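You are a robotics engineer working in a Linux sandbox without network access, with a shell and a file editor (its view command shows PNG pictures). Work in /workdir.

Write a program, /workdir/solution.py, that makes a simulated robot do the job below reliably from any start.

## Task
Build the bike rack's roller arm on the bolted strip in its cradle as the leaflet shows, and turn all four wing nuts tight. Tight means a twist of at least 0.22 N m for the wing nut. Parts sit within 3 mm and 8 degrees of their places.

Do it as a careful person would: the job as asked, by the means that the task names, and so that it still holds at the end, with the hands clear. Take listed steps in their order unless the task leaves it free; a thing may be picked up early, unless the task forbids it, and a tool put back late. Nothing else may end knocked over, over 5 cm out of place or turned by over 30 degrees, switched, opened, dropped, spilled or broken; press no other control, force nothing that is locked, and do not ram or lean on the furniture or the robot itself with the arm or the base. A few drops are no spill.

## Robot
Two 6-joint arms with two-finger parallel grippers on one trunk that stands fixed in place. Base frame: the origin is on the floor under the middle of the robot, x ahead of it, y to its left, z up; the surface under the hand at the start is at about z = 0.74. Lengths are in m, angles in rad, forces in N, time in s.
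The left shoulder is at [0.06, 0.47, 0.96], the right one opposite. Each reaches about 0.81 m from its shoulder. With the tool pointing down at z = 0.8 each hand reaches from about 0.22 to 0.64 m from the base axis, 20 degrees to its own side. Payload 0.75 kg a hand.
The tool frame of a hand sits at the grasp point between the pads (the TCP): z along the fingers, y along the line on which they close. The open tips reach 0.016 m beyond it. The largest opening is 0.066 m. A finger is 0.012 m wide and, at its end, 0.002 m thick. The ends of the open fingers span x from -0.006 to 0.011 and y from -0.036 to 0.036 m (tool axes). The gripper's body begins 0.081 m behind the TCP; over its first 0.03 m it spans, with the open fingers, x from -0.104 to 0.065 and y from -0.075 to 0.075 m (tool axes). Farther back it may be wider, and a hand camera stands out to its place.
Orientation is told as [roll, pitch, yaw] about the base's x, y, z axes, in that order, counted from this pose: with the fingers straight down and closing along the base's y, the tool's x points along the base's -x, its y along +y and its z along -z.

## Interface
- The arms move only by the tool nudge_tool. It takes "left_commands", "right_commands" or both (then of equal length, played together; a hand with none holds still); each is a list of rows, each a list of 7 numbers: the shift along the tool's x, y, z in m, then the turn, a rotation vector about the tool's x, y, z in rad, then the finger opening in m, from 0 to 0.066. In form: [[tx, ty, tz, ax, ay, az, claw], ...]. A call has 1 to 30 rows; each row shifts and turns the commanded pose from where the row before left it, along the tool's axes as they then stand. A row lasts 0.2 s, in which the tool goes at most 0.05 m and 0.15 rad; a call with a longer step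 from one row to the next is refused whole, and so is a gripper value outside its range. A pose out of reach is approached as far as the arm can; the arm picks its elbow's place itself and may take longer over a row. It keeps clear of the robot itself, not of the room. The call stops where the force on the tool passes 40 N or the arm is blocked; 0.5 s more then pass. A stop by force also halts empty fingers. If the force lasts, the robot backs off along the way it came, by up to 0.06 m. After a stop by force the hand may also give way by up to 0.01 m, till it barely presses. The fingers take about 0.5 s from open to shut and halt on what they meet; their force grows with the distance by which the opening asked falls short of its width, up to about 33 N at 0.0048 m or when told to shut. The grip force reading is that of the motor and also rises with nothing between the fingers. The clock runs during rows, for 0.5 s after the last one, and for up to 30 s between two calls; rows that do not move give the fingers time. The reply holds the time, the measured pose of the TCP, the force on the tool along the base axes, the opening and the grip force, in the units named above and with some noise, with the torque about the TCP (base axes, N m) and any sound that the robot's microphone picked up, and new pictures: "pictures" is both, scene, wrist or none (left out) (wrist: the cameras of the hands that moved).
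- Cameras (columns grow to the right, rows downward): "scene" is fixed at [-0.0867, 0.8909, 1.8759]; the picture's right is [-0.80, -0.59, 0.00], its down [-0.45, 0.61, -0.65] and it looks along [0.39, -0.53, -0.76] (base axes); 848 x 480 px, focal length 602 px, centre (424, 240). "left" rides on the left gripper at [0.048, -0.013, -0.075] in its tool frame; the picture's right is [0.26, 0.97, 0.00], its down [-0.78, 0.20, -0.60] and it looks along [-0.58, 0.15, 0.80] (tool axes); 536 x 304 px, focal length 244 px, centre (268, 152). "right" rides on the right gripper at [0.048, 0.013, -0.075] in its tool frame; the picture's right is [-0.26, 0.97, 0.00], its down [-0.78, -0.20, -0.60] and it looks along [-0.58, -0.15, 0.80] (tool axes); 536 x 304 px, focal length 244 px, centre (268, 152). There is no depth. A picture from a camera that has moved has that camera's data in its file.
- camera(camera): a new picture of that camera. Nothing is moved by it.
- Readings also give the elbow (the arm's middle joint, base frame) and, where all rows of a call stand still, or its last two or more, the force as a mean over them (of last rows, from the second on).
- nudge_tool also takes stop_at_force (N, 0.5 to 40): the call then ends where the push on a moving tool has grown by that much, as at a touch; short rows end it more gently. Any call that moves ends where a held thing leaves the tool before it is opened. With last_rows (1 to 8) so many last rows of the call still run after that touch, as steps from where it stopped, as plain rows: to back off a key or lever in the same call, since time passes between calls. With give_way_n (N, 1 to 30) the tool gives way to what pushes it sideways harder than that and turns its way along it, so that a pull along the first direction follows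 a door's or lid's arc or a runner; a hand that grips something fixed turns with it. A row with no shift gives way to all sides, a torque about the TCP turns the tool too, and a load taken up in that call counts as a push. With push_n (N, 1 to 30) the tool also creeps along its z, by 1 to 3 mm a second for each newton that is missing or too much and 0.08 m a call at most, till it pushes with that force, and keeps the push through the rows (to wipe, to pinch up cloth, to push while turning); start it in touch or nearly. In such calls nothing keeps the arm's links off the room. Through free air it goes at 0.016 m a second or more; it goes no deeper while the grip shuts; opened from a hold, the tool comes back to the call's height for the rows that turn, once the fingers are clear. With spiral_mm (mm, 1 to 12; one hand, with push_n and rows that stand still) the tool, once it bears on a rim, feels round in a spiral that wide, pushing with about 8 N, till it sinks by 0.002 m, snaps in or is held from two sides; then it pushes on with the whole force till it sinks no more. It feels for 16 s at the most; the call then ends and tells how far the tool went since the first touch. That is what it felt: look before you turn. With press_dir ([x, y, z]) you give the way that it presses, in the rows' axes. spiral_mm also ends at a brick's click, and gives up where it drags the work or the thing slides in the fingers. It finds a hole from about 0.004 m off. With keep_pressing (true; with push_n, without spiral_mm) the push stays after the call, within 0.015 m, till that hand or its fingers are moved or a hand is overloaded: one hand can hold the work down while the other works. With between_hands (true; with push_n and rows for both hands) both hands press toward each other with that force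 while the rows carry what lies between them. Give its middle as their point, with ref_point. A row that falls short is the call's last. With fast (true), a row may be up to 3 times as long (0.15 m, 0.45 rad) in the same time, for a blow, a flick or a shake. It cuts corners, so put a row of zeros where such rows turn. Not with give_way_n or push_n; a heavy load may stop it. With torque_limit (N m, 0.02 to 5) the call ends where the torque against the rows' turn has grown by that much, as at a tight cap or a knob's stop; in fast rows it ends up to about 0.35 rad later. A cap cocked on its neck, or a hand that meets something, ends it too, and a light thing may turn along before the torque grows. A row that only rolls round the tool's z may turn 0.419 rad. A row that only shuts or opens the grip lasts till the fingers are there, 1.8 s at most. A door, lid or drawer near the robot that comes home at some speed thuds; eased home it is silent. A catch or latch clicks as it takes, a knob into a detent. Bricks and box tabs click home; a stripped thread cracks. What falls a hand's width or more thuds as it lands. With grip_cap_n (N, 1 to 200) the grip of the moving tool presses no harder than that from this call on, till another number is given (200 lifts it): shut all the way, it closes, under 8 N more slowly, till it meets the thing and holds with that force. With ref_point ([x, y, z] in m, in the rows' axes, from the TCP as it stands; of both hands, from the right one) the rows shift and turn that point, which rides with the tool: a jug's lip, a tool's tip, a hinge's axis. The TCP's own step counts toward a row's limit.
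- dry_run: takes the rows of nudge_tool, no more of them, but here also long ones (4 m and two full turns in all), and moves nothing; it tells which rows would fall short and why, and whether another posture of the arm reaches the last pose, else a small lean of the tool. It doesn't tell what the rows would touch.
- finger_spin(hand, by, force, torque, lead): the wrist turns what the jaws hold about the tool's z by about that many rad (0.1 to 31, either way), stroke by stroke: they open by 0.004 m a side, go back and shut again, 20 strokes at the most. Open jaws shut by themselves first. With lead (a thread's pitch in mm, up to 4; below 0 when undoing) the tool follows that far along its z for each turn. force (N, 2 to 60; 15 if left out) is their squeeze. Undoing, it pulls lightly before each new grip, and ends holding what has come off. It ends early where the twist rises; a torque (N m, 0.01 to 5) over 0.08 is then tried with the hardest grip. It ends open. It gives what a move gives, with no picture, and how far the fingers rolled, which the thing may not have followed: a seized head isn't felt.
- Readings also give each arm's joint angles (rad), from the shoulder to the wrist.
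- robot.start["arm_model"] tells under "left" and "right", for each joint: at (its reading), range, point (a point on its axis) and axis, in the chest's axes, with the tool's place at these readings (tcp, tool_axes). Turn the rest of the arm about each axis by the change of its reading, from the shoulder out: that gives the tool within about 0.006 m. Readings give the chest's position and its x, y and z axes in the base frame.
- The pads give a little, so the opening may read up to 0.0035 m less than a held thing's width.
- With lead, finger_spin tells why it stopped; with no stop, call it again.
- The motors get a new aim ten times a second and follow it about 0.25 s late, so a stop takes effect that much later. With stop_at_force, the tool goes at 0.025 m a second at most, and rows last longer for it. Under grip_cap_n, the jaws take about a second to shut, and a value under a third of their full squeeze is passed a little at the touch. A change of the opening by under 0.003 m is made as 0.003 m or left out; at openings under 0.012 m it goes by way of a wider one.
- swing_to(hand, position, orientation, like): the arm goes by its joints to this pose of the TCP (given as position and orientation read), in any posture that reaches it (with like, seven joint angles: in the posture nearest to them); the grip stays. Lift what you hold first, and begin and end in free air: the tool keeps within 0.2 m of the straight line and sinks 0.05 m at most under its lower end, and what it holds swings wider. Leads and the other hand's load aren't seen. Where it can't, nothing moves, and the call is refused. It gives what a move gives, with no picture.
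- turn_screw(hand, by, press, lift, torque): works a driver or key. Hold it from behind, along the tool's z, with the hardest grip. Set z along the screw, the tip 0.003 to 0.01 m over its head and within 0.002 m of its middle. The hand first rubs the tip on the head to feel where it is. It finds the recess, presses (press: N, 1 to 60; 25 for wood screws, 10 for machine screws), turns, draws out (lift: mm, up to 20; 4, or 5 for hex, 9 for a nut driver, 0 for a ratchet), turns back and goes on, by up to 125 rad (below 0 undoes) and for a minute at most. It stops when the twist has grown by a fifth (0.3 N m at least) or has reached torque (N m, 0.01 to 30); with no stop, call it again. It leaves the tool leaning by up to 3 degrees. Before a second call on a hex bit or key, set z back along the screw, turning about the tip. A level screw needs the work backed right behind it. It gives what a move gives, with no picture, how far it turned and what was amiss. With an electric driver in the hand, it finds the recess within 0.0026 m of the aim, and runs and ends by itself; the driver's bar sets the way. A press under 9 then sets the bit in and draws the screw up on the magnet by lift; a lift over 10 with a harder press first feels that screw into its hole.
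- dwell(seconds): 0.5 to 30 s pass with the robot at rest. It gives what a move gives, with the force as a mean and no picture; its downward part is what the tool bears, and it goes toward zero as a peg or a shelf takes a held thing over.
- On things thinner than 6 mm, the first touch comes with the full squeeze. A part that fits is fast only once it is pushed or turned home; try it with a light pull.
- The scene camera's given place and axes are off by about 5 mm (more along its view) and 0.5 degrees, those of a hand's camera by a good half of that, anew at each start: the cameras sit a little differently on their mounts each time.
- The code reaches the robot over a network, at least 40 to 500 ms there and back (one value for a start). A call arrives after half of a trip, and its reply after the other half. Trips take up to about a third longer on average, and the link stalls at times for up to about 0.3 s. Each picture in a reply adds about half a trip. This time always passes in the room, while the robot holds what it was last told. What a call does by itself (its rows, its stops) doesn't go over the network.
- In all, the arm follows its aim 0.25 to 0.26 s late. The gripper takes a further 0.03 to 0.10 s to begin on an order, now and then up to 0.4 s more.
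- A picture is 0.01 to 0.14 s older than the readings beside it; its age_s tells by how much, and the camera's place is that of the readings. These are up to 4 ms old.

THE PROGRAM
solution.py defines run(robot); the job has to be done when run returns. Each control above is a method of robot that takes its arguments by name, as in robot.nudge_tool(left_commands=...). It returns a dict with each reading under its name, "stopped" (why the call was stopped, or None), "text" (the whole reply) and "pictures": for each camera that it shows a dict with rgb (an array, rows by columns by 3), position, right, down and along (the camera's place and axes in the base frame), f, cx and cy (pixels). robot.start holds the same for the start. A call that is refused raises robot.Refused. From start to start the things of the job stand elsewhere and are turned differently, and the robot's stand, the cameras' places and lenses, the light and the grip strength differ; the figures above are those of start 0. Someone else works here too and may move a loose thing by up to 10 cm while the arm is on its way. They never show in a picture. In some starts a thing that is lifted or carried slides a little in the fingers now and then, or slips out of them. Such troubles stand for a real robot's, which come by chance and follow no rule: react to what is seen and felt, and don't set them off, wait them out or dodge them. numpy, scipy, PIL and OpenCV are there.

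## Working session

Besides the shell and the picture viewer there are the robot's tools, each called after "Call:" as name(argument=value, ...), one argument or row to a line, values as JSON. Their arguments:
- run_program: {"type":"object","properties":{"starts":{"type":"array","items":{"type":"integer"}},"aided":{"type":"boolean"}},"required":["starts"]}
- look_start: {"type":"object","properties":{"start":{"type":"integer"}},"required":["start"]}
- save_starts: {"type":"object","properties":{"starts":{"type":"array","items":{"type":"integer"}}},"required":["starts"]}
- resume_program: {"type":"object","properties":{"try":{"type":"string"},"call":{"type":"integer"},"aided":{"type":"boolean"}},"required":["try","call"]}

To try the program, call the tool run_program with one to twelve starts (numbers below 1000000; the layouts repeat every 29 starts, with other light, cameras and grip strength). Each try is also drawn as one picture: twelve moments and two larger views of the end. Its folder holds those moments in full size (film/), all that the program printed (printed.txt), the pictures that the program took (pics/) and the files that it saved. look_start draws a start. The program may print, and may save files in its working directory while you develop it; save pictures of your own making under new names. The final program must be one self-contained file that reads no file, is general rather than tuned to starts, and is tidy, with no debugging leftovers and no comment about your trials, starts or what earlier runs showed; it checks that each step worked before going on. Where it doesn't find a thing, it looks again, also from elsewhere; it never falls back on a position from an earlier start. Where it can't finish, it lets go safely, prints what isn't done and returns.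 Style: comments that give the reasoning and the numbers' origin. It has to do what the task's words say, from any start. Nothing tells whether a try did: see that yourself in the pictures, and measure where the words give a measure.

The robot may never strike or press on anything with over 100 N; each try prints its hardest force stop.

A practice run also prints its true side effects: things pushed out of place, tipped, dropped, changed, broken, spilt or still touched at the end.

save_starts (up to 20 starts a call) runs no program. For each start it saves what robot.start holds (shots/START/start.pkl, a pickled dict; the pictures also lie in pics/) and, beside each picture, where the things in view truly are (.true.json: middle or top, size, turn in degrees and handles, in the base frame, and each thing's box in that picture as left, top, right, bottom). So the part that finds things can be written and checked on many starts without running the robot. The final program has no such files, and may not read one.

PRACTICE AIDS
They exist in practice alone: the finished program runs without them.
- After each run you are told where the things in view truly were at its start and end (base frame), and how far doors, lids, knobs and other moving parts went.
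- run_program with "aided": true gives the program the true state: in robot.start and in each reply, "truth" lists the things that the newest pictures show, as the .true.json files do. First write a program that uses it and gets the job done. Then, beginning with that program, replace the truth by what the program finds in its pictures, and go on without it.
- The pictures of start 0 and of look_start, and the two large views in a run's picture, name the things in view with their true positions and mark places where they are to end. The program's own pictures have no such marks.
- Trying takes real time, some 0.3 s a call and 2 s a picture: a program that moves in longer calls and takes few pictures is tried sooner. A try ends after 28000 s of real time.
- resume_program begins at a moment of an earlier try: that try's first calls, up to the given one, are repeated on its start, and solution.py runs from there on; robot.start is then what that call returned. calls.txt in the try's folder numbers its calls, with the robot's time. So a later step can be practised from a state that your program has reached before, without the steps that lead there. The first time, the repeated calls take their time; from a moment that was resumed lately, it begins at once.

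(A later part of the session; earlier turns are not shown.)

```bash
cd /workdir && cat src/01_base.py src/02_solid.py src/03_arm.py
```

```text
"""Builds the bike rack's roller arm on the bolted strip and tightens its four wing nuts."""
import functools

import cv2
import numpy as np
from scipy.optimize import least_squares, minimize
from scipy.spatial import ConvexHull
from scipy.spatial.transform import Rotation

UP = np.array([0.0, 0.0, 1.0])
TOOL_DOWN = np.diag([-1.0, 1.0, -1.0])      # the tool's axes at zero roll, pitch and yaw
OPEN = 0.066
EMPTY = 0.0008                              # shut fingers read less than this with nothing between them


class Trouble(Exception):
    """A step did not work; the text says what was seen or felt."""


# ---------------------------------------------------------------- geometry

def norm(v):
    return np.linalg.norm(v, axis=-1)


def unit(v):
    v = np.asarray(v, float)
    return v / (norm(v)[..., None] + 1e-12)


def dot(a, b):
    return (np.asarray(a) * b).sum(-1)


def angle_between(a, b):
    return np.arccos(np.clip(dot(unit(a), unit(b)), -1, 1))


def wrap(angle, period=2 * np.pi):
    return (angle + period / 2) % period - period / 2


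def heading(angle):
    """The level unit vector(s) at this angle from the base's x."""
    angle = np.asarray(angle, float)
    return np.stack([np.cos(angle), np.sin(angle), 0 * angle], -1)


def turn(vector):
    """Rotation matrices from rotation vectors."""
    vector = np.array(vector, float)
    return Rotation.from_rotvec(vector.reshape(-1, 3)).as_matrix().reshape(vector.shape + (3,))


def turn_vector(matrix):
    return Rotation.from_matrix(matrix.reshape(-1, 3, 3)).as_rotvec().reshape(matrix.shape[:-1])


def about(axis, angle):
    """Rotation matrices about the x (0), y (1) or z (2) axis."""
    angle = np.asarray(angle, float)
    i, j = (axis + 1) % 3, (axis + 2) % 3
    m = np.zeros(angle.shape + (3, 3))
    m[..., axis, axis] = 1
    m[..., i, i] = m[..., j, j] = np.cos(angle)
    m[..., j, i] = np.sin(angle)
    m[..., i, j] = -np.sin(angle)
    return m


def axes(z, y):
    """Right-handed axes with this z, and y as near to the given one as can be."""
    z = unit(z)
    x = unit(np.cross(y, z))
    return np.stack(np.broadcast_arrays(x, np.cross(z, x), z), -1)


def apply(matrix, vector):
    return (matrix @ np.asarray(vector, float)[..., None])[..., 0]


class Pose:
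    """A place p and axes R (columns); both may carry leading array dimensions."""

    def __init__(self, p=(0.0, 0.0, 0.0), R=np.eye(3)):
        self.p, self.R = np.array(p, float), np.array(R, float)

    def __matmul__(self, other):
        return Pose(self.p + apply(self.R, other.p), self.R @ other.R)

    def __getitem__(self, index):
        shape = np.broadcast_shapes(self.p.shape[:-1], self.R.shape[:-2])
        return Pose(np.broadcast_to(self.p, shape + (3,))[index], np.broadcast_to(self.R, shape + (3, 3))[index])

    def inv(self):
        back = np.swapaxes(self.R, -1, -2)
        return Pose(-apply(back, self.p), back)

    def out(self, points):
        """Points given in this pose's axes, told in the parent's."""
        points = np.asarray(points, float)
        return points @ np.swapaxes(self.R, -1, -2) + (self.p[..., None, :] if self.p.ndim > 1 else self.p)

    def into(self, points):
        return (np.asarray(points, float) - self.p) @ self.R

    def shifted(self, shift):
        return Pose(self.p + shift, self.R)

    def turned(self, vector, pivot=None):
        """Turned by a rotation vector of the parent's axes about a point (its own place if none)."""
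        pivot = self.p if pivot is None else np.asarray(pivot, float)
        matrix = turn(vector)
        return Pose(pivot + apply(matrix, self.p - pivot), matrix @ self.R)

    def toward(self, other, share):
        share = np.asarray(share, float)[..., None]
        return Pose(self.p + share * (other.p - self.p), turn(share * turn_vector(other.R @ self.R.T)) @ self.R)

    @property
    def z(self):
        return self.R[..., 2]


# ---------------------------------------------------------------- shapes

class Solid:
    """A convex body: its faces' planes (outward normal and offset) and its edges."""

    def __init__(self, corners):
        self.corners = np.array(corners, float)
        hull = ConvexHull(self.corners)
        self.planes, face = np.unique(np.round(hull.equations, 6) + 0.0, axis=0, return_inverse=True)
        face = face.ravel()
        own, skipped = np.nonzero(face[:, None] < face[hull.neighbors])
        self.edges = self.corners[np.c_[hull.simplices[own, (skipped + 1) % 3], hull.simplices[own, (skipped + 2) % 3]]]
        self.edge_normals = self.planes[np.c_[face[own], face[hull.neighbors[own, skipped]]], :3]

    def gap(self, points):
        """The distance of points from the body (a little too small off its edges; below 0 inside)."""
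        return (points @ self.planes[:, :3].T + self.planes[:, 3]).max(-1)

    def hides(self, eye, points):
        """Whether the body lies between the eye and each point."""
        start = self.planes[:, :3] @ eye + self.planes[:, 3]
        closing = (eye - points) @ self.planes[:, :3].T
        share = start / np.where(closing == 0, 1e-12, closing)
        return np.where(closing >= 0, share, 0).max(1) < np.where(closing < 0, share, 1).min(1).clip(None, 1)

    def along_edges(self, spacing):
        """Points along all edges, with each one's edge."""
        counts = np.maximum(np.round(norm(self.edges[:, 1] - self.edges[:, 0]) / spacing), 1).astype(int)
        edge = np.repeat(np.arange(len(counts)), counts)
        share = np.concatenate([(np.arange(n) + 0.5) / n for n in counts])[:, None]
        return self.edges[edge, 0] * (1 - share) + self.edges[edge, 1] * share, edge

    def skin(self, spacing):
        """Points all over the surface."""
        low, high = self.corners.min(0), self.corners.max(0)
        grid = np.stack(np.meshgrid(*[np.linspace(a, b, int((b - a) / spacing) + 2) for a, b in zip(low, high)]), -1).reshape(-1, 3)
        depth = grid @ self.planes[:, :3].T + self.planes[:, 3]
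        on_faces = grid - depth.max(1, keepdims=True) * self.planes[depth.argmax(1), :3]
        on_faces = on_faces[(np.abs(depth.max(1)) < spacing / 2) & (self.gap(on_faces) < 1e-5)]
        points = np.vstack([self.corners, self.along_edges(spacing)[0], on_faces])
        return points[np.unique(np.round(points / (0.7 * spacing)), axis=0, return_index=True)[1]]




def box(x, y, z):
    """A box from its three ranges."""
    return Solid([[a, b, c] for a in x for b in y for c in z])


def prism(radius, foot, top, sides=24, at=(0.0, 0.0)):
    """An upright prism. With many sides it stands for a cylinder; otherwise `radius` is that of its flats."""
    ring = heading((np.arange(sides) + 0.5) * 2 * np.pi / sides) * radius / np.cos(np.pi / sides) ** (1 if sides < 12 else 0.5)
    return Solid(np.vstack([ring + [*at, foot], ring + [*at, top]]))


class Shape:
    """Convex solids, and the mouths of holes (middle, radius, +1 facing up or -1 down), with points on all their edges."""

    def __init__(self, solids, holes=(), spacing=0.002, within=np.inf):
        self.solids, rows = list(solids), []
        for solid, step in zip(solids, np.broadcast_to(spacing, len(solids))):
            points, edge = solid.along_edges(step)
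            rows.append(np.dstack([points, unit(solid.edges[edge, 1] - solid.edges[edge, 0]),
                                   solid.edge_normals[edge, 0], solid.edge_normals[edge, 1]]))
        ring = heading(np.arange(16) * np.pi / 8)
        for middle, radius, facing in holes:
            rows.append(np.dstack([middle + radius * ring, np.cross(UP, ring)] + 2 * [0 * ring + facing * UP]))
        rows = np.vstack(rows)
        self.points, self.along, self.normal_a, self.normal_b = np.moveaxis(rows[norm(rows[..., 0]) < within], -1, 0)
        cosine = dot(self.normal_a, self.normal_b)
        self.hole = cosine > 0.9999
        self.sharp = self.hole | (cosine < 0.5)
        self.corners = np.vstack([solid.corners for solid in self.solids])
        self.radius = norm(self.corners).max()

    def contour(self, eye):
        """The edge points that show from an eye: outlines, and sharp edges between two faces in view."""
        sight = unit(eye - self.points)
        a, b = dot(sight, self.normal_a), dot(sight, self.normal_b)
        shown = np.flatnonzero(((a > 0) != (b > 0)) | (self.sharp & (np.minimum(a, b) > 0.15)))
        if len(self.solids) > 1:
            lifted = self.points[shown] + 0.0002 * (self.normal_a + self.normal_b)[shown]
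            shown = shown[~np.any([solid.hides(eye, lifted) for solid in self.solids], 0)]
        return shown


class Body:
    """A shape at a pose."""

    def __init__(self, shape, pose):
        self.shape, self.pose = shape, pose

    def hides(self, eye, points):
        eye, points = self.pose.into(eye), self.pose.into(points)
        ray = unit(points - eye)
        if len(points) == 0 or norm(np.cross(ray, eye)).min() > self.shape.radius:
            return np.zeros(len(points), bool)
        return np.any([solid.hides(eye, points) for solid in self.shape.solids], 0)

    def gap(self, points, cap):
        """Distances of points from the body, up to a cap."""
        gap = np.full(len(points), float(cap))
        corners = self.pose.out(self.shape.corners)
        near = np.flatnonzero(points[:, 2] < corners[:, 2].max() + cap)
        near = near[((points[near] > corners.min(0) - cap) & (points[near] < corners.max(0) + cap)).all(1)]
        local = self.pose.into(points[near])
        for solid in self.shape.solids if len(near) else ():
            gap[near] = np.minimum(gap[near], solid.gap(local))
        return gap


# ---------------------------------------------------------------- the arms

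LINK_TO_TOOL = np.array([[0.0, 0, 1], [0, 1, 0], [-1, 0, 0]])
# Joints: azimuth, shoulder, elbow, forearm roll, wrist pitch, spin. Plans keep inside these limits:
# the arm model's ranges less a margin, the elbow short of straight, the wrist off its singular pose.
JOINT_LOW = np.array([-2.0, -1.1, 0.52, -2.2, 0.25, -2.85])
JOINT_HIGH = np.array([2.0, 1.17, 2.85, 2.2, 2.1, 2.85])
# A joint stands still until its motor's torque passes its friction. FRICTION (N m) is a little less
# than that torque as the readings show it; the shoulder's grows with the wrist's reach (N m per m,
# sinking and rising). GIVE (rad per N m) is the lag of a joint behind its aim.
FRICTION = np.array([0.2, 0.0, 0.7, 0.06, 0.15, 0.025])
SHOULDER_FRICTION = (2.0, 4.3)
GIVE = np.array([0.004, 0.007, 0.004, 0.02, 0.012, 0.035])
# What the motors' readings don't show, with its expected size: joint offsets (6), sag of shoulder,
# elbow, forearm roll and wrist per metre of lever (4), the shoulder's place (3), and the camera's
# turn (3) and shift (3) on its mount.
ERROR_SIZE = np.array([0.03, 0.03, 0.03, 0.07, 0.07, 0.08, 0.02, 0.02, 0.08, 0.08,
                       0.002, 0.001, 0.005, 0.005, 0.005, 0.005, 0.0022, 0.0018, 0.003])


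def joint_room(q):
    return np.minimum(q - JOINT_LOW, JOINT_HIGH - q).min(-1)


class Arm:
    """One arm: its kinematics, its latest readings, and moves to true (calibrated) tool poses."""

    def __init__(self, robot, side):
        self.robot, self.side = robot, side
        self.sign = 1 if side == "left" else -1
        model = robot.start["arm_model"][side]
        point = np.array(model["point"])
        self.shoulder = point[1] + robot.start["chest position"]
        upper = point[3] - point[1]
        self.upper, self.fore = norm(upper), norm(point[5] - point[3])
        self.hand = norm(model["tcp"] - point[5])
        self.bend = np.arctan2(np.copysign(norm(upper[:2]), upper[0]), upper[2]) - model["at"][1]
        self.error = np.zeros(len(ERROR_SIZE))
        self.opening = OPEN
        self.held = None                # the part in the fingers, with its pose in the tool's axes
        self.read(robot.start)
        self.mount = self.reading.inv() @ camera_pose(robot.start["pictures"][side])

    def chain(self, q):
        """The tool's pose, and each joint's axis and a point on it."""
        azimuth, lift, elbow, roll, pitch, spin = np.moveaxis(q, -1, 0)
        base = about(2, azimuth)
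        fore = base @ about(1, lift + elbow - np.pi / 2)
        rolled = fore @ about(0, roll)
        hand = rolled @ about(1, pitch)
        mid = self.shoulder + self.upper * (base @ about(1, lift + self.bend))[..., 2]
        wrist = mid + self.fore * fore[..., 0]
        tool = Pose(wrist + self.hand * hand[..., 0], hand @ about(0, spin) @ LINK_TO_TOOL)
        top = 0 * mid + self.shoulder
        return (tool, np.stack([base[..., 2], base[..., 1], base[..., 1], fore[..., 0], rolled[..., 1], hand[..., 0]], -2),
                np.stack([top, top, mid, wrist, wrist, wrist], -2))

    def forward(self, q):
        return self.chain(q)[0]

    def inverse(self, pose):
        """Joint angles with the elbow up; a pose out of reach gives a straight elbow."""
        w = pose.p - self.hand * pose.z - self.shoulder
        far, azimuth = norm(w), np.arctan2(w[..., 1], w[..., 0])
        fold = np.arccos(np.clip((far ** 2 - self.upper ** 2 - self.fore ** 2) / (2 * self.upper * self.fore), -1, 1))
        lift = (np.arctan2(norm(w[..., :2]), w[..., 2]) - self.bend
                - np.arctan2(self.fore * np.sin(fold), self.upper + self.fore * np.cos(fold)))
        elbow = fold + self.bend
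        fore = about(2, azimuth) @ about(1, lift + elbow - np.pi / 2)
        m = np.swapaxes(fore, -1, -2) @ pose.R @ LINK_TO_TOOL.T
        return np.stack([azimuth, lift, elbow, np.arctan2(m[..., 1, 0], -m[..., 2, 0]),
                         np.arccos(np.clip(m[..., 0, 0], -1, 1)), np.arctan2(m[..., 0, 1], m[..., 0, 2])], -1)

    def joint_error(self, q, error):
        tool, axis, point = self.chain(q)
        # The weight of the hand acts about 0.12 m behind the TCP.
        lever = dot(np.cross((tool.p - 0.12 * tool.z)[..., None, :] - point, -UP), axis)
        sag = lever[..., 1:5] * error[..., 6:10]
        return error[..., :6] + np.pad(sag, [(0, 0)] * (sag.ndim - 1) + [(1, 1)])

    def true_pose(self, q, error=None):
        """Where the tool really is when the motors read q."""
        error = self.error if error is None else error
        return self.forward(q + self.joint_error(q, error)).shifted(error[..., 10:13])

    def true_mount(self, error=None):
        error = self.error if error is None else error
        return Pose(self.mount.p + error[..., 16:19], self.mount.R @ turn(error[..., 13:16]))

    def motors_for(self, pose):
        q = self.inverse(pose.shifted(-self.error[10:13]))
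        return q - self.joint_error(q, self.error)

    def room(self, pose):
        """How far (rad) the nearest joint is inside its limits at this pose; below 0: out of reach."""
        return joint_room(self.inverse(pose) - self.error[:6])

    def read(self, reply):
        get = lambda name: np.array(reply[f"{self.side}_{name}"], float)
        self.reply = reply
        self.reading = Pose(get("position"), Rotation.from_euler("xyz", get("orientation")).as_matrix() @ TOOL_DOWN)
        self.q = self.inverse(self.reading)
        self.force, self.torque = get("force"), get("wrist_torque")
        self.width, self.squeeze = float(get("width")), float(get("grasp_force"))
        return reply

    @property
    def pose(self):
        return self.true_pose(self.q)

    def motor_torques(self):
        """The torque left in each motor beyond the weight: the force reading belongs to the three
        joints that carry the wrist, the torque reading to the wrist's own."""
        _, axis, point = self.chain(self.q)
        return np.r_[np.cross(axis[:3], point[3] - point[:3]) @ self.force, axis[3:] @ self.torque]

    def aims(self, path):
        """Aims for a path of motor angles: each joint is led by what its friction takes up."""
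        held, lead, last, out = self.motor_torques(), np.zeros(6), self.q, []
        for q in path:
            way, friction = np.sign(q - last), FRICTION.copy()
            reach = norm(self.chain(q)[2][3, :2] - self.shoulder[:2])
            friction[1] = reach * SHOULDER_FRICTION[int(way[1] < 0)]
            moves = np.abs(q - last) > 0.001
            lead = np.where(moves, way * GIVE * np.maximum(friction + way * held, 0), lead)
            last = np.where(moves, q, last)
            out.append(q + lead)
        return self.forward(np.array(out))

    def rows_to(self, aims):
        rows, last = [], self.reading
        for k in range(len(aims.p)):
            step = last.inv() @ aims[k]
            count = int(max(norm(step.p) / 0.048, norm(turn_vector(step.R)) / 0.145)) + 1
            for i in range(count):
                small = Pose().toward(step, i / count).inv() @ Pose().toward(step, (i + 1) / count)
                rows.append([*small.p, *turn_vector(small.R), self.opening])
            last = aims[k]
        return rows

    def still(self, count):
        return [[0.0] * 6 + [self.opening]] * count

    def send(self, rows, **options):
        return play({self: rows}, **options)

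    def joint_path(self, start, end):
        dense = self.forward(start + np.linspace(0, 1, 11)[:, None] * (end - start))
        span = max(norm(np.diff(dense.p, axis=0)).max() / 0.04,
                   norm(turn_vector(dense.R[1:] @ np.swapaxes(dense.R[:-1], 1, 2))).max() / 0.13)
        count = int(10 * span) + 1
        return start + np.arange(1, count + 1)[:, None] / count * (end - start)

    def follow(self, path):
        self.send(self.rows_to(self.aims(path)))

    def swing(self, goal):
        """A move straight in the joints, which never runs into a joint's limit on the way."""
        self.follow(self.joint_path(self.q, self.motors_for(goal)))


def play(rows, may_stop=False, **options):
    """Plays each arm's rows, 30 to a call. A stop is trouble unless it is expected; then it is told."""
    count = max(map(len, rows.values()))
    for k in range(0, count, 30):
        commands = {arm.side + "_commands": np.array(own + arm.still(count - len(own)))[k:k + 30].tolist() for arm, own in rows.items()}
        reply = next(iter(rows)).robot.nudge_tool(**commands, **options)
        for arm in rows:
            arm.read(reply)
        for arm in rows:
            if arm.held and arm.opening == 0 and arm.width < EMPTY:
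                raise Trouble(f"the {arm.held.kind.name} has slipped out of the {arm.side} hand")
        if reply["stopped"] and not may_stop:
            raise Trouble(f"a move was stopped: {reply['stopped']}")
        if reply["stopped"]:
            break
    return reply["stopped"]


class Hands:
    """Fine moves of one hand, or of both with one thing between them. Goals are lists of poses, one for each hand."""

    def __init__(self, *arms):
        self.arms = arms

    @property
    def poses(self):
        return [arm.pose for arm in self.arms]

    def grip(self, opening):
        for arm in self.arms:
            arm.opening = float(opening)
        play({arm: arm.still(1) for arm in self.arms})

    def tied(self, goals, turn_too=False):
        """Two hands on one thing can't change their distance or turn on their own, and must not keep trying to."""
        if len(self.arms) == 1 or self.arms[0].held is None:
            return goals
        (a, b), apart = self.poses, goals[0].p - goals[1].p
        stretch = (norm(apart) - norm(a.p - b.p)) * unit(apart) / 2
        return [Pose(goal.p + way * stretch, goal.R if turn_too else pose.R) for goal, pose, way in zip(goals, (a, b), (-1, 1))]

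    def follow(self, paths):
        play({arm: arm.rows_to(arm.aims(arm.motors_for(path))) for arm, path in zip(self.arms, paths)})

    def line(self, goals, step=0.025):
        """A straight move, `step` metres to a row."""
        pairs = list(zip(self.poses, self.tied(goals, turn_too=True)))
        count = 1 + int(max(max(norm(goal.p - here.p) / step, norm(turn_vector(goal.R @ here.R.T)) / 0.11) for here, goal in pairs))
        self.follow([here.toward(goal, np.arange(1, count + 1) / count) for here, goal in pairs])

    def shift(self, shift, step=0.025):
        self.line([pose.shifted(shift) for pose in self.poses], step)

    def creep(self, goals, ways):
        """Comes up to the goals along `ways` in ever shorter steps, each of which also corrects the error across. It never
        goes back: joints that keep their direction follow within 0.6 mm, whereas one that reverses lags by millimetres."""
        ways = np.broadcast_to(ways, (len(goals), 3))
        for _ in range(5):
            aims = self.tied(goals)
            ahead = dot([aim.p - pose.p for aim, pose in zip(aims, self.poses)], ways).max()
            if ahead < 0.0015:
                break
            self.line([aim.shifted(-way * (0.4 * ahead if ahead > 0.005 else 0)) for aim, way in zip(aims, ways)], 0.008)

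    def press(self, distance, starts=None, step=0.002):
        """Sinks in one slow stroke, from the start poses if they are given, and tells how far each hand fell short.
        The soft arm presses with about 0.6 N for each millimetre of that."""
        starts = self.tied(starts or self.poses)
        drops = np.linspace(0, distance, int(distance / step) + 2)[1:, None] * UP
        self.follow([start.shifted(-drops) for start in starts])
        return np.array([pose.p[2] - start.p[2] + distance for pose, start in zip(self.poses, starts)])

    def lower(self, distance):
        """Sinks in several strokes, until it is there or held up."""
        starts, count = self.poses, int(distance / 0.016) + 1
        for k in range(count):
            short = self.press(distance / count, [start.shifted(-k * distance / count * UP) for start in starts], 0.006)
            if short.max() > 0.005:
                break
        return short + (count - 1 - k) * distance / count


def camera_pose(picture):
    return Pose(picture["position"], axes(picture["along"], picture["down"]))
```

```bash
cd /workdir && cat src/04_view.py src/05_bench.py
```

```text
# ---------------------------------------------------------------- pictures

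def finger_hulls(width):
    """Two convex bodies for each finger (blade and knuckle) in the tool's axes, as the hand camera shows them."""
    blade = [[0.008, 0.0, 0.016], [-0.0016, 0.0, 0.016], [0.008, 0.0028, 0.016], [-0.0016, 0.0028, 0.016],
             [0.019, 0.006, -0.04], [0.019, 0.028, -0.04], [0.019, 0.009, -0.07], [0.019, 0.028, -0.07],
             [-0.033, 0.009, -0.07], [-0.033, 0.03, -0.07]]
    ring = np.arange(12) * np.pi / 6
    knuckle = [[0.0145 + 0.0122 * np.cos(a), y, -0.05 + 0.0122 * np.sin(a)] for a in ring for y in (0.007, 0.033)]
    knuckle += [[0.018, 0.007, -0.08], [0.018, 0.033, -0.08]]
    return [(np.array(body) + [0, width / 2, 0]) * [1, side, 1] for side in (1, -1) for body in (blade, knuckle)]


def fingertip_lines(width):
    """Points on the three straight edges that outline each fingertip in the hand camera (tool axes, measured
    in pictures), with the outward normals and the edges' directions."""
    near, far = np.array([0.008, width / 2, 0.0157]), np.array([-0.0016, width / 2, 0.0157])
    lines = [(near, far - near, (0.2, 0.8), [0, -0.5, 1]),
             (far, [-0.36, 0.1, -1], (0.002, 0.02), [-1, -1, 0]),
             (near + [0, 0.0028, 0], [0.2, 0.446, -1], (0.002, 0.015), [1, 1, 0])]
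    rows = np.array([[start + share * np.array(way), normal, unit(way)]
                     for start, way, span, normal in lines for share in np.linspace(*span, 8)])
    return np.moveaxis(np.vstack([rows, rows * [1, -1, 1]]), 1, 0)


def sample(image, uv, outside=0.0):
    """An image's values between its pixels."""
    uv = np.asarray(uv, np.float32)
    flat = uv.reshape(-1, 2)
    rows = -(-len(flat) // 1024)
    grid = np.full((max(rows, 1) * 1024, 2), -9, np.float32)
    grid[:len(flat)] = np.clip(flat, -9, 9999)
    got = cv2.remap(image, grid.reshape(-1, 1024, 2), None, cv2.INTER_LINEAR,
                    borderMode=cv2.BORDER_CONSTANT, borderValue=(outside,) * 4)
    return got.reshape((-1,) + image.shape[2:])[:len(flat)].reshape(uv.shape[:-1] + image.shape[2:])


def blur(image, sigma):
    return cv2.GaussianBlur(image.astype(np.float32), (0, 0), sigma)


def ramp(x, low, high):
    return np.clip((x - low) / (high - low), 0, 1)


def grown(mask, pixels):
    size = 2 * pixels + 1
    return cv2.dilate(mask.astype(np.uint8), cv2.getStructuringElement(cv2.MORPH_ELLIPSE, (size, size))) > 0


class View:
    """A hand camera's picture with the arm's readings beside it."""

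    def __init__(self, arm, picture):
        self.arm, self.width = arm, arm.width
        self.q = arm.inverse(camera_pose(picture) @ arm.mount.inv())
        self.rgb = np.asarray(picture["rgb"])[..., :3]
        self.f = picture["f"]
        self.centre = np.array([picture["cx"], picture["cy"]]) - 0.5
        self.play = np.zeros(6)         # this picture's own small turn and shift of the tool (joint play)
        self.update()
        self.free = self.fingerless()
        self.smooth = blur(self.rgb, 0.7)
        self.blue, self.green, self.light = self.tints()

    def update(self):
        self.tool = self.arm.true_pose(self.q).turned(self.play[:3]).shifted(self.play[3:])
        self.camera = self.tool @ self.arm.true_mount()

    def project(self, points, camera=None):
        local = (camera or self.camera).into(points)
        return self.centre + self.f * local[..., :2] / np.maximum(local[..., 2:], 1e-4)

    def rays(self, uv):
        uv = np.asarray(uv, float)
        return np.concatenate([(uv - self.centre) / self.f, np.ones(uv.shape[:-1] + (1,))], -1) @ self.camera.R.T

    def at_height(self, uv, z):
        ray = self.rays(uv)
        return self.camera.p + ray * (z - self.camera.p[2]) / np.minimum(ray[..., 2:], -1e-3)

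    def outline(self, points):
        """The mask of a convex body."""
        mask = np.zeros(self.rgb.shape[:2], np.uint8)
        points = np.asarray(points)
        points = points[self.camera.into(points)[:, 2] > 0.004]
        if len(points) > 2:
            hull = cv2.convexHull(np.round(np.clip(self.project(points), -9e3, 9e3) * 8).astype(np.int32))
            cv2.fillConvexPoly(mask, hull, 1, cv2.LINE_8, 3)
        return mask > 0

    def covers(self, body):
        return np.any([self.outline(body.pose.out(solid.corners)) for solid in body.shape.solids], 0)

    def fingerless(self):
        """1 where no finger can be in the way; the margin covers the camera's play on its mount."""
        fingers = np.any([self.outline(self.tool.out(hull)) for hull in finger_hulls(self.width)], 0)
        dark = blur(self.rgb[..., 1], 1.0) < 0.45 * np.median(self.rgb[..., 1][~fingers])
        return (~grown(grown(fingers, 2) | (grown(fingers, 12) & dark), 2)).astype(np.float32)

    def tints(self):
        """Log colour ratios against the table's wood, which takes out exposure and colour cast."""
        log = np.log(blur(self.rgb, 0.8) + 3)
        blue, green, light = log[..., 2] - log[..., 0], log[..., 1] - log[..., 0], log[..., 1]
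        wood = (self.free > 0) & (blue > -1.3) & (blue < -0.45) & (green > -0.5) & (light > 3.5)
        if wood.sum() < 200:
            wood = self.free > 0
        wood &= blue < np.percentile(blue[wood], 25) + 0.15
        blue, green, light = (x - np.median(x[wood]) for x in (blue, green, light))
        # Along the table's own grain and shading, green rises by 0.42 of blue.
        return blue, green - 0.42 * blue, light

    def slate(self):
        return ramp(self.blue, 0.45, 0.75) * ramp(-self.light, -0.35, -0.15)

    def pale(self):
        return ramp(self.light, 0.22, 0.4) * ramp(self.blue, 0.14, 0.27) * ramp(-self.blue, -0.72, -0.6)


def look(arm):
    """A picture with the arm at rest."""
    arm.send(arm.still(1), pictures="wrist")
    return View(arm, arm.reply["pictures"][arm.side])


# ---------------------------------------------------------------- the bench and the calibration

# Sizes as measured in pictures. Heights count from a table at 0.74; its true height goes into the
# calibration. Each fixture has its own axes, y along the strips.
TABLE, BOARD_TOP, STRIP_TOP, BOLT_TOP = 0.74, 0.749, 0.783, 0.88
STRIP = np.array([0.0381, 0.5334, 0.015])
BOLT_Y = np.array([0.2415, 0.0, -0.07, -0.2415])
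CRADLE, SPARE, LEFT_BOARD, RIGHT_BOARD = range(4)          # SPARE: the top strip on its rest
PEGS = np.array([[x, y, 0.763] for x in (-0.105, -0.035, 0.035, 0.105) for y in (-0.033, 0.033)])


def block(fixture, kind, x, y, size_x, size_y, foot, top):
    return fixture, kind, np.array([x, y, (foot + top) / 2]), np.array([size_x, size_y, top - foot]) / 2


BLOCKS = ([block(CRADLE, "strip", 0, 0, *STRIP[:2], 0.768, STRIP_TOP),
           block(CRADLE, "plate", 0, 0, 0.075, 0.58, TABLE, 0.76),
           block(SPARE, "strip", 0, 0, *STRIP[:2], 0.761, 0.776),
           block(SPARE, "stop", 0, 0, 0.05, 0.3, TABLE, 0.746),
           block(LEFT_BOARD, "plate", 0, 0, 0.28, 0.125, TABLE, BOARD_TOP),
           block(RIGHT_BOARD, "plate", 0, 0, 0.28, 0.125, TABLE, BOARD_TOP)]
          + [block(CRADLE, "stop", 0, y, 0.05, 0.016, 0.76, 0.78) for y in (-0.276, 0.276)]
          + [block(CRADLE, "stop", x, y, 0.014, 0.05, 0.76, 0.78) for x in (-0.027, 0.027) for y in (-0.165, 0.165)]
          + [block(SPARE, "stop", 0, y, 0.044, 0.02, 0.746, 0.761) for y in (-0.135, 0.135)]
          + [block(CRADLE, "bolt", 0, y, 0.008, 0.008, STRIP_TOP, BOLT_TOP) for y in BOLT_Y])
PLAY_SIZE = np.array([0.002, 0.002, 0.002, 0.0006, 0.0006, 0.0008])


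def rim(half, spacing):
    """Points round a box's top, with the level normal that points outward."""
    points, normals = [], []
    for k in (0, 1):
        count = max(2, int(2 * half[1 - k] / spacing))
        for side in (-1, 1):
            normal = side * np.eye(3)[k]
            along = ((np.arange(count) + 0.5) / count * 2 - 1)[:, None] * np.eye(3)[1 - k]
            points.append((normal + along + UP) * half)
            normals.append(np.tile(normal, (count, 1)))
    return np.vstack(points), np.vstack(normals)


def find_edges(view, image, points, normals, alongs, reach, fingers=False):
    """Seeks, within `reach` pixels across each model edge, where the image falls fastest on the way out.
    Gives the pixels found, the picture's normals there, and the steps relative to the bright side (0: not seen)."""
    uv = view.project(points)
    tangent = unit(view.project(points + 1e-4 * alongs) - uv)
    across = tangent[:, ::-1] * [1, -1]
    across *= np.sign(dot(view.project(points + 1e-4 * normals) - uv, across))[:, None]
    offsets = np.arange(-reach - 1, reach + 1.01, 0.5)
    line = uv[:, None] + across[:, None] * offsets[:, None]
    profile = sum(sample(image, line + k * tangent[:, None]) for k in (-1, 0, 1))
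    fall = (profile[:, :-4] - profile[:, 4:]) / (np.abs(profile).max(1, keepdims=True) + 3)
    best = fall.argmax(1)
    inner = np.clip(best, 1, fall.shape[1] - 2)
    a, b, c = (fall[np.arange(len(fall)), inner + k] for k in (-1, 0, 1))
    offset = offsets[inner + 2] + 0.25 * np.clip((a - c) / (a - 2 * b + c - 1e-9), -1, 1)
    seen = (best == inner) & (fingers | (sample(view.free, line).min(1) > 0.99))
    return uv + across * offset[:, None], across, b * seen


def fit_mount(arm, views):
    """Sets the camera's place on its mount so that the fingertips appear where the pictures show them.
    Gives these six numbers and their information matrix."""
    for reach in (12, 6, 2):
        found = []
        for view in views:
            view.update()
            local, normal, along = fingertip_lines(view.width)
            uv, across, step = find_edges(view, -blur(view.rgb[..., 1], 0.7), view.tool.out(local),
                                          normal @ view.tool.R.T, along @ view.tool.R.T, reach, fingers=True)
            found.append(np.c_[local, uv, across][step > 0.15])
        found = np.vstack(found)

        def misses(mount):
            error = np.r_[arm.error[:13], mount]
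            pixels = dot(views[0].project(found[:, :3], arm.true_mount(error)) - found[:, 3:5], found[:, 5:])
            return np.r_[pixels / 0.25, mount / ERROR_SIZE[13:] * len(views) ** 0.5]

        fit = least_squares(misses, arm.error[13:], loss="soft_l1", x_scale=ERROR_SIZE[13:])
        arm.error[13:] = fit.x
    # All views show the same fingers, so together they count as one picture.
    return fit.x, fit.jac.T @ fit.jac / len(views)


def best_rectangle(evidence, step, size, yaws):
    """The place (in cells) and yaw at which a rectangle holds the most evidence, with the least just outside."""
    reach = int((norm(size) / 2 + 0.02) / step)
    cells = np.stack(np.meshgrid(*[np.arange(-reach, reach + 1) * step] * 2, indexing="ij"), -1)
    best = (-np.inf, None, None)
    for yaw in yaws:
        beyond = (np.abs(cells @ about(2, yaw)[:2, :2]) - np.array(size) / 2).max(-1)
        kernel = np.where(beyond < 0, 1.0, np.where(beyond < 0.016, -0.7, 0.0)).astype(np.float32)
        score = cv2.filter2D(evidence, -1, kernel / (beyond < 0).sum(), borderType=cv2.BORDER_CONSTANT)
        if score.max() > best[0]:
            best = (score.max(), np.array(np.unravel_index(score.argmax(), score.shape)), yaw)
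    return best


class Bench:
    """Where the fixtures stand, found together with the arms' errors from the fixtures' edges."""

    def __init__(self, arms):
        self.arms = arms
        self.places = np.zeros((4, 3))                  # x, y and yaw of each fixture
        self.bleed = np.zeros((len(arms), 2))           # pixels by which pale and slate edges seem to lie outward
        self.blocks = list(BLOCKS)
        self.mounts = {}                                # each arm's camera mount as the fingertips tell it

    def frame(self, fixture):
        x, y, yaw = self.places[fixture]
        return Pose((x, y, 0), about(2, yaw))

    def bolt(self, index, z=BOLT_TOP):
        return self.frame(CRADLE).out([0, BOLT_Y[index], z])

    def first_hit(self, eye, points):
        """The share of the way from the eye to each point at which a fixture is met (inf: none)."""
        hit = np.full(len(points), np.inf)
        for fixture, _, centre, half in self.blocks:
            frame = self.frame(fixture)
            start = frame.into(eye) - centre
            way = frame.into(points) - centre - start + 1e-12
            a, b = (-half - start) / way, (half - start) / way
            enter, leave = np.minimum(a, b).max(1), np.maximum(a, b).min(1)
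            hit = np.where((enter < leave) & (enter > 0), np.minimum(hit, enter), hit)
        return hit

    def edges(self, view, reach, fixtures):
        """Measures the strips' tops against their darker ground, and the slate plates' outlines against the table."""
        found = []
        eye = view.camera.p
        for fixture, kind, centre, half in self.blocks:
            if fixture not in fixtures or kind not in ("strip", "plate"):
                continue
            frame = self.frame(fixture)
            local, normal = rim(half, 0.005)
            local, normal = local + centre, normal @ frame.R.T
            if kind == "plate":             # where its side faces the camera, the outline is the plate's foot
                local[dot(eye - frame.out(local), normal) > 0, 2] = TABLE
            points = frame.out(local)
            clear = (self.first_hit(eye, points + 0.002 * normal) > (0.995 if kind == "strip" else 1.0)) \
                & (self.first_hit(eye, points) > 0.995) & (norm(points - eye) < 0.6)
            if kind == "plate":
                ground = eye + (points + 0.002 * normal - eye) * ((TABLE - eye[2]) / (points[:, 2:] - eye[2]))
                clear &= self.first_hit(eye, ground) > 1
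            if not clear.any():
                continue
            local, normal, points = local[clear], normal[clear], points[clear]
            image = blur(view.rgb[..., 2], 0.7) if kind == "strip" else -blur(view.rgb[..., 0], 0.7)
            uv, across, step = find_edges(view, image, points, normal, np.cross(normal, UP), reach)
            inside, outside = uv - 2.5 * across, uv + 2.5 * across
            if kind == "strip":
                good = sample(view.light, inside) > sample(view.light, outside) + 0.1
                good &= sample(view.blue, inside) > 0.15
            else:
                good = (sample(view.blue, inside) > 0.35) & (sample(view.blue, outside) < 0.35)
            good &= step > 0.08
            count = good.sum()
            found.append(np.c_[np.full(count, fixture), np.full(count, kind == "plate"), local[good], uv[good], across[good]])
        return np.vstack(found) if found else np.zeros((0, 9))

    def misfit(self, view, edges):
        """Each edge's error in pixels, and its slopes against the view's play and the shared unknowns."""
        fixture, slate = edges[:, 0].astype(int), edges[:, 1].astype(int)
        arm, index, count = view.arm, self.arms.index(view.arm), len(ERROR_SIZE)
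        lever = apply(about(2, self.places[fixture, 2]), edges[:, 2:5])
        points = lever + self.places[fixture] * [1, 1, 0]
        across, local = edges[:, 7:], view.camera.into(points)
        error = dot(view.project(points) - edges[:, 5:7], across) + self.bleed[index, slate]
        slope = (np.c_[across, -dot(across, local[:, :2]) / local[:, 2]] * view.f / local[:, 2:]) @ view.camera.R.T
        by_play = -np.c_[np.cross(points - view.tool.p, slope), slope]
        trial = arm.error + np.vstack([np.zeros(count), 1e-6 * np.eye(count)])
        cameras = arm.true_pose(view.q, trial) @ arm.true_mount(trial)
        twist = np.c_[turn_vector(cameras.R[1:] @ cameras.R[0].T), cameras.p[1:] - cameras.p[0]] / 1e-6
        shared = np.zeros((len(edges), len(self.arms) * (count + 2) + 12))
        rows, first = np.arange(len(edges)), index * (count + 2)
        shared[:, first:first + count] = -np.c_[np.cross(points - view.camera.p, slope), slope] @ twist.T
        shared[rows, first + count + slate] = 1
        for k, column in enumerate([slope[:, 0], slope[:, 1], np.cross(lever, slope)[:, 2]]):
            shared[rows, 3 * fixture + k - 12] = column
        return error, by_play, shared

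    def adjust(self, views, reaches, fixtures=range(4), arms=True, moved=range(4)):
        """Robust least squares over the edges, sought anew within each reach. It fits each view's play,
        the places of the fixtures in `moved` and, with `arms`, the arms' errors. Gives the share of edges that fit."""
        count = len(ERROR_SIZE)
        prior = np.r_[np.tile(np.r_[ERROR_SIZE, 0.5, 0.5], len(self.arms)), np.tile([0.05, 0.05, 0.2], 4)] ** -2.0
        free = np.r_[np.full(len(prior) - 12, arms), np.repeat([k in moved for k in range(4)], 3)]
        for reach in reaches:
            found = [self.edges(view, reach, fixtures) for view in views]
            for _ in range(3):
                now = np.r_[np.c_[[arm.error for arm in self.arms], self.bleed].ravel(), np.zeros(12)]
                matrix, pull, kept, errors = np.diag(prior), -prior * now, [], []
                for arm, (mount, information) in self.mounts.items():
                    part = self.arms.index(arm) * (count + 2) + np.arange(13, 19)
                    matrix[np.ix_(part, part)] = information
                    pull[part] = information @ (mount - arm.error[13:])
                for view, edges in zip(views, found):
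                    error, by_play, shared = self.misfit(view, edges)
                    # Neighbouring edge points err alike, so each counts as no better than 0.8 pixel.
                    scale = max(0.5, reach / 4)
                    weight = 1 / (1 + (error / scale) ** 2) / max(0.8, scale) ** 2
                    own = np.linalg.inv(by_play.T * weight @ by_play + np.diag(PLAY_SIZE ** -2))
                    own_pull = -by_play.T @ (weight * error) - view.play / PLAY_SIZE ** 2
                    link = shared.T * weight @ by_play
                    matrix += shared.T * weight @ shared - link @ own @ link.T
                    pull += -shared.T @ (weight * error) - link @ own @ own_pull
                    kept.append((own, own_pull, link))
                    errors.append(error)
                step = np.zeros(len(prior))
                step[free] = np.linalg.solve(matrix[np.ix_(free, free)], pull[free])
                self.places += step[-12:].reshape(4, 3)
                for k, (arm, change) in enumerate(zip(self.arms, step[:-12].reshape(-1, count + 2))):
                    arm.error = arm.error + change[:count]
                    self.bleed[k] += change[count:]
                for view, (own, own_pull, link) in zip(views, kept):
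                    view.play = view.play + own @ (own_pull - link.T @ step)
                    view.update()
        errors = np.concatenate(errors)
        return (np.abs(errors) < 0.8).sum() / max(len(errors), 1)

    @staticmethod
    def rough_wrist(arm, views):
        """A first guess at the wrist's three offsets: those at which all views put the slate plates in one place."""
        grid = np.stack(np.meshgrid(np.arange(0.24, 0.72, 0.008), arm.sign * np.arange(-0.2, 0.7, 0.008), 0.75), -1).reshape(-1, 3)
        for sigma in (8, 3):
            layers = [np.dstack([blur(v.slate() * v.free, sigma) / (blur(v.free, sigma) + 1e-3), v.free]) for v in views]

            def discord(offsets):
                arm.error[3:6] = offsets
                for view in views:
                    view.update()
                value, weight = np.array([sample(layer, v.project(grid)) for v, layer in zip(views, layers)]).T
                mean = (value * weight).sum(1, keepdims=True) / (weight.sum(1, keepdims=True) + 1e-6)
                pairs = weight * (weight.sum(1, keepdims=True) > 1.5)
                return (pairs * (value - mean) ** 2).sum() / ((pairs * value ** 2).sum() + 1e-6)

            start = arm.error[3:6].copy()
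            discord(minimize(discord, start, method="Nelder-Mead",
                             options=dict(initial_simplex=start + sigma / 160 * np.eye(4, 3), xatol=1e-3, fatol=1e-4)).x)

    def locate(self, views):
        """Finds the fixtures in a map of the table pieced together from the views."""
        step, corner = 0.004, np.array([0.15, -0.85])
        cells = np.stack(np.meshgrid(np.arange(180), np.arange(425), indexing="ij"), -1) * step + corner

        def mosaic(tint, z):
            points = np.dstack([cells, np.full(cells.shape[:2], z)])
            total = weights = 0
            for view in views:
                uv = view.project(points)
                weight = sample(view.free, uv) * (0.4 / norm(points - view.camera.p)) ** 4
                total, weights = total + weight * sample(tint(view), uv), weights + weight
            return (total / (weights + 0.02)).astype(np.float32)

        def take(evidence, size, yaws):
            score, cell, yaw = best_rectangle(evidence, step, size, yaws)
            if score < 0.2:
                raise Trouble("a strip or a peg board is not to be seen")
            place = np.r_[cell * step + corner, yaw]
            return place, (np.abs((cells - place[:2]) @ about(2, yaw)[:2, :2]) - np.array(size) / 2).max(-1)

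        pale, slate = mosaic(View.pale, 0.78), mosaic(View.slate, 0.75)
        pale[np.abs(cells[..., 1]) > 0.62] = 0          # both hands have to reach the strips
        strips = []
        for _ in range(2):
            place, beyond = take(pale, STRIP[:2], np.arange(-0.4, 0.41, 0.015))
            strips.append((slate[(beyond > 0) & (beyond < 0.02)].mean(), place, beyond))
            pale[beyond < 0.015] = 0
        strips.sort(key=lambda strip: -strip[0])        # the bolted strip has its cradle all round it
        for fixture, (_, place, beyond) in zip((CRADLE, SPARE), strips):
            self.places[fixture] = place
            slate[beyond < 0.025] = 0
        for fixture, side in ((LEFT_BOARD, 1), (RIGHT_BOARD, -1)):
            own_side = side * (cells[..., 1] - self.places[CRADLE, 1]) > 0.1
            self.places[fixture] = take(slate * own_side, (0.28, 0.125), np.arange(-0.6, 0.61, 0.03))[0]
```

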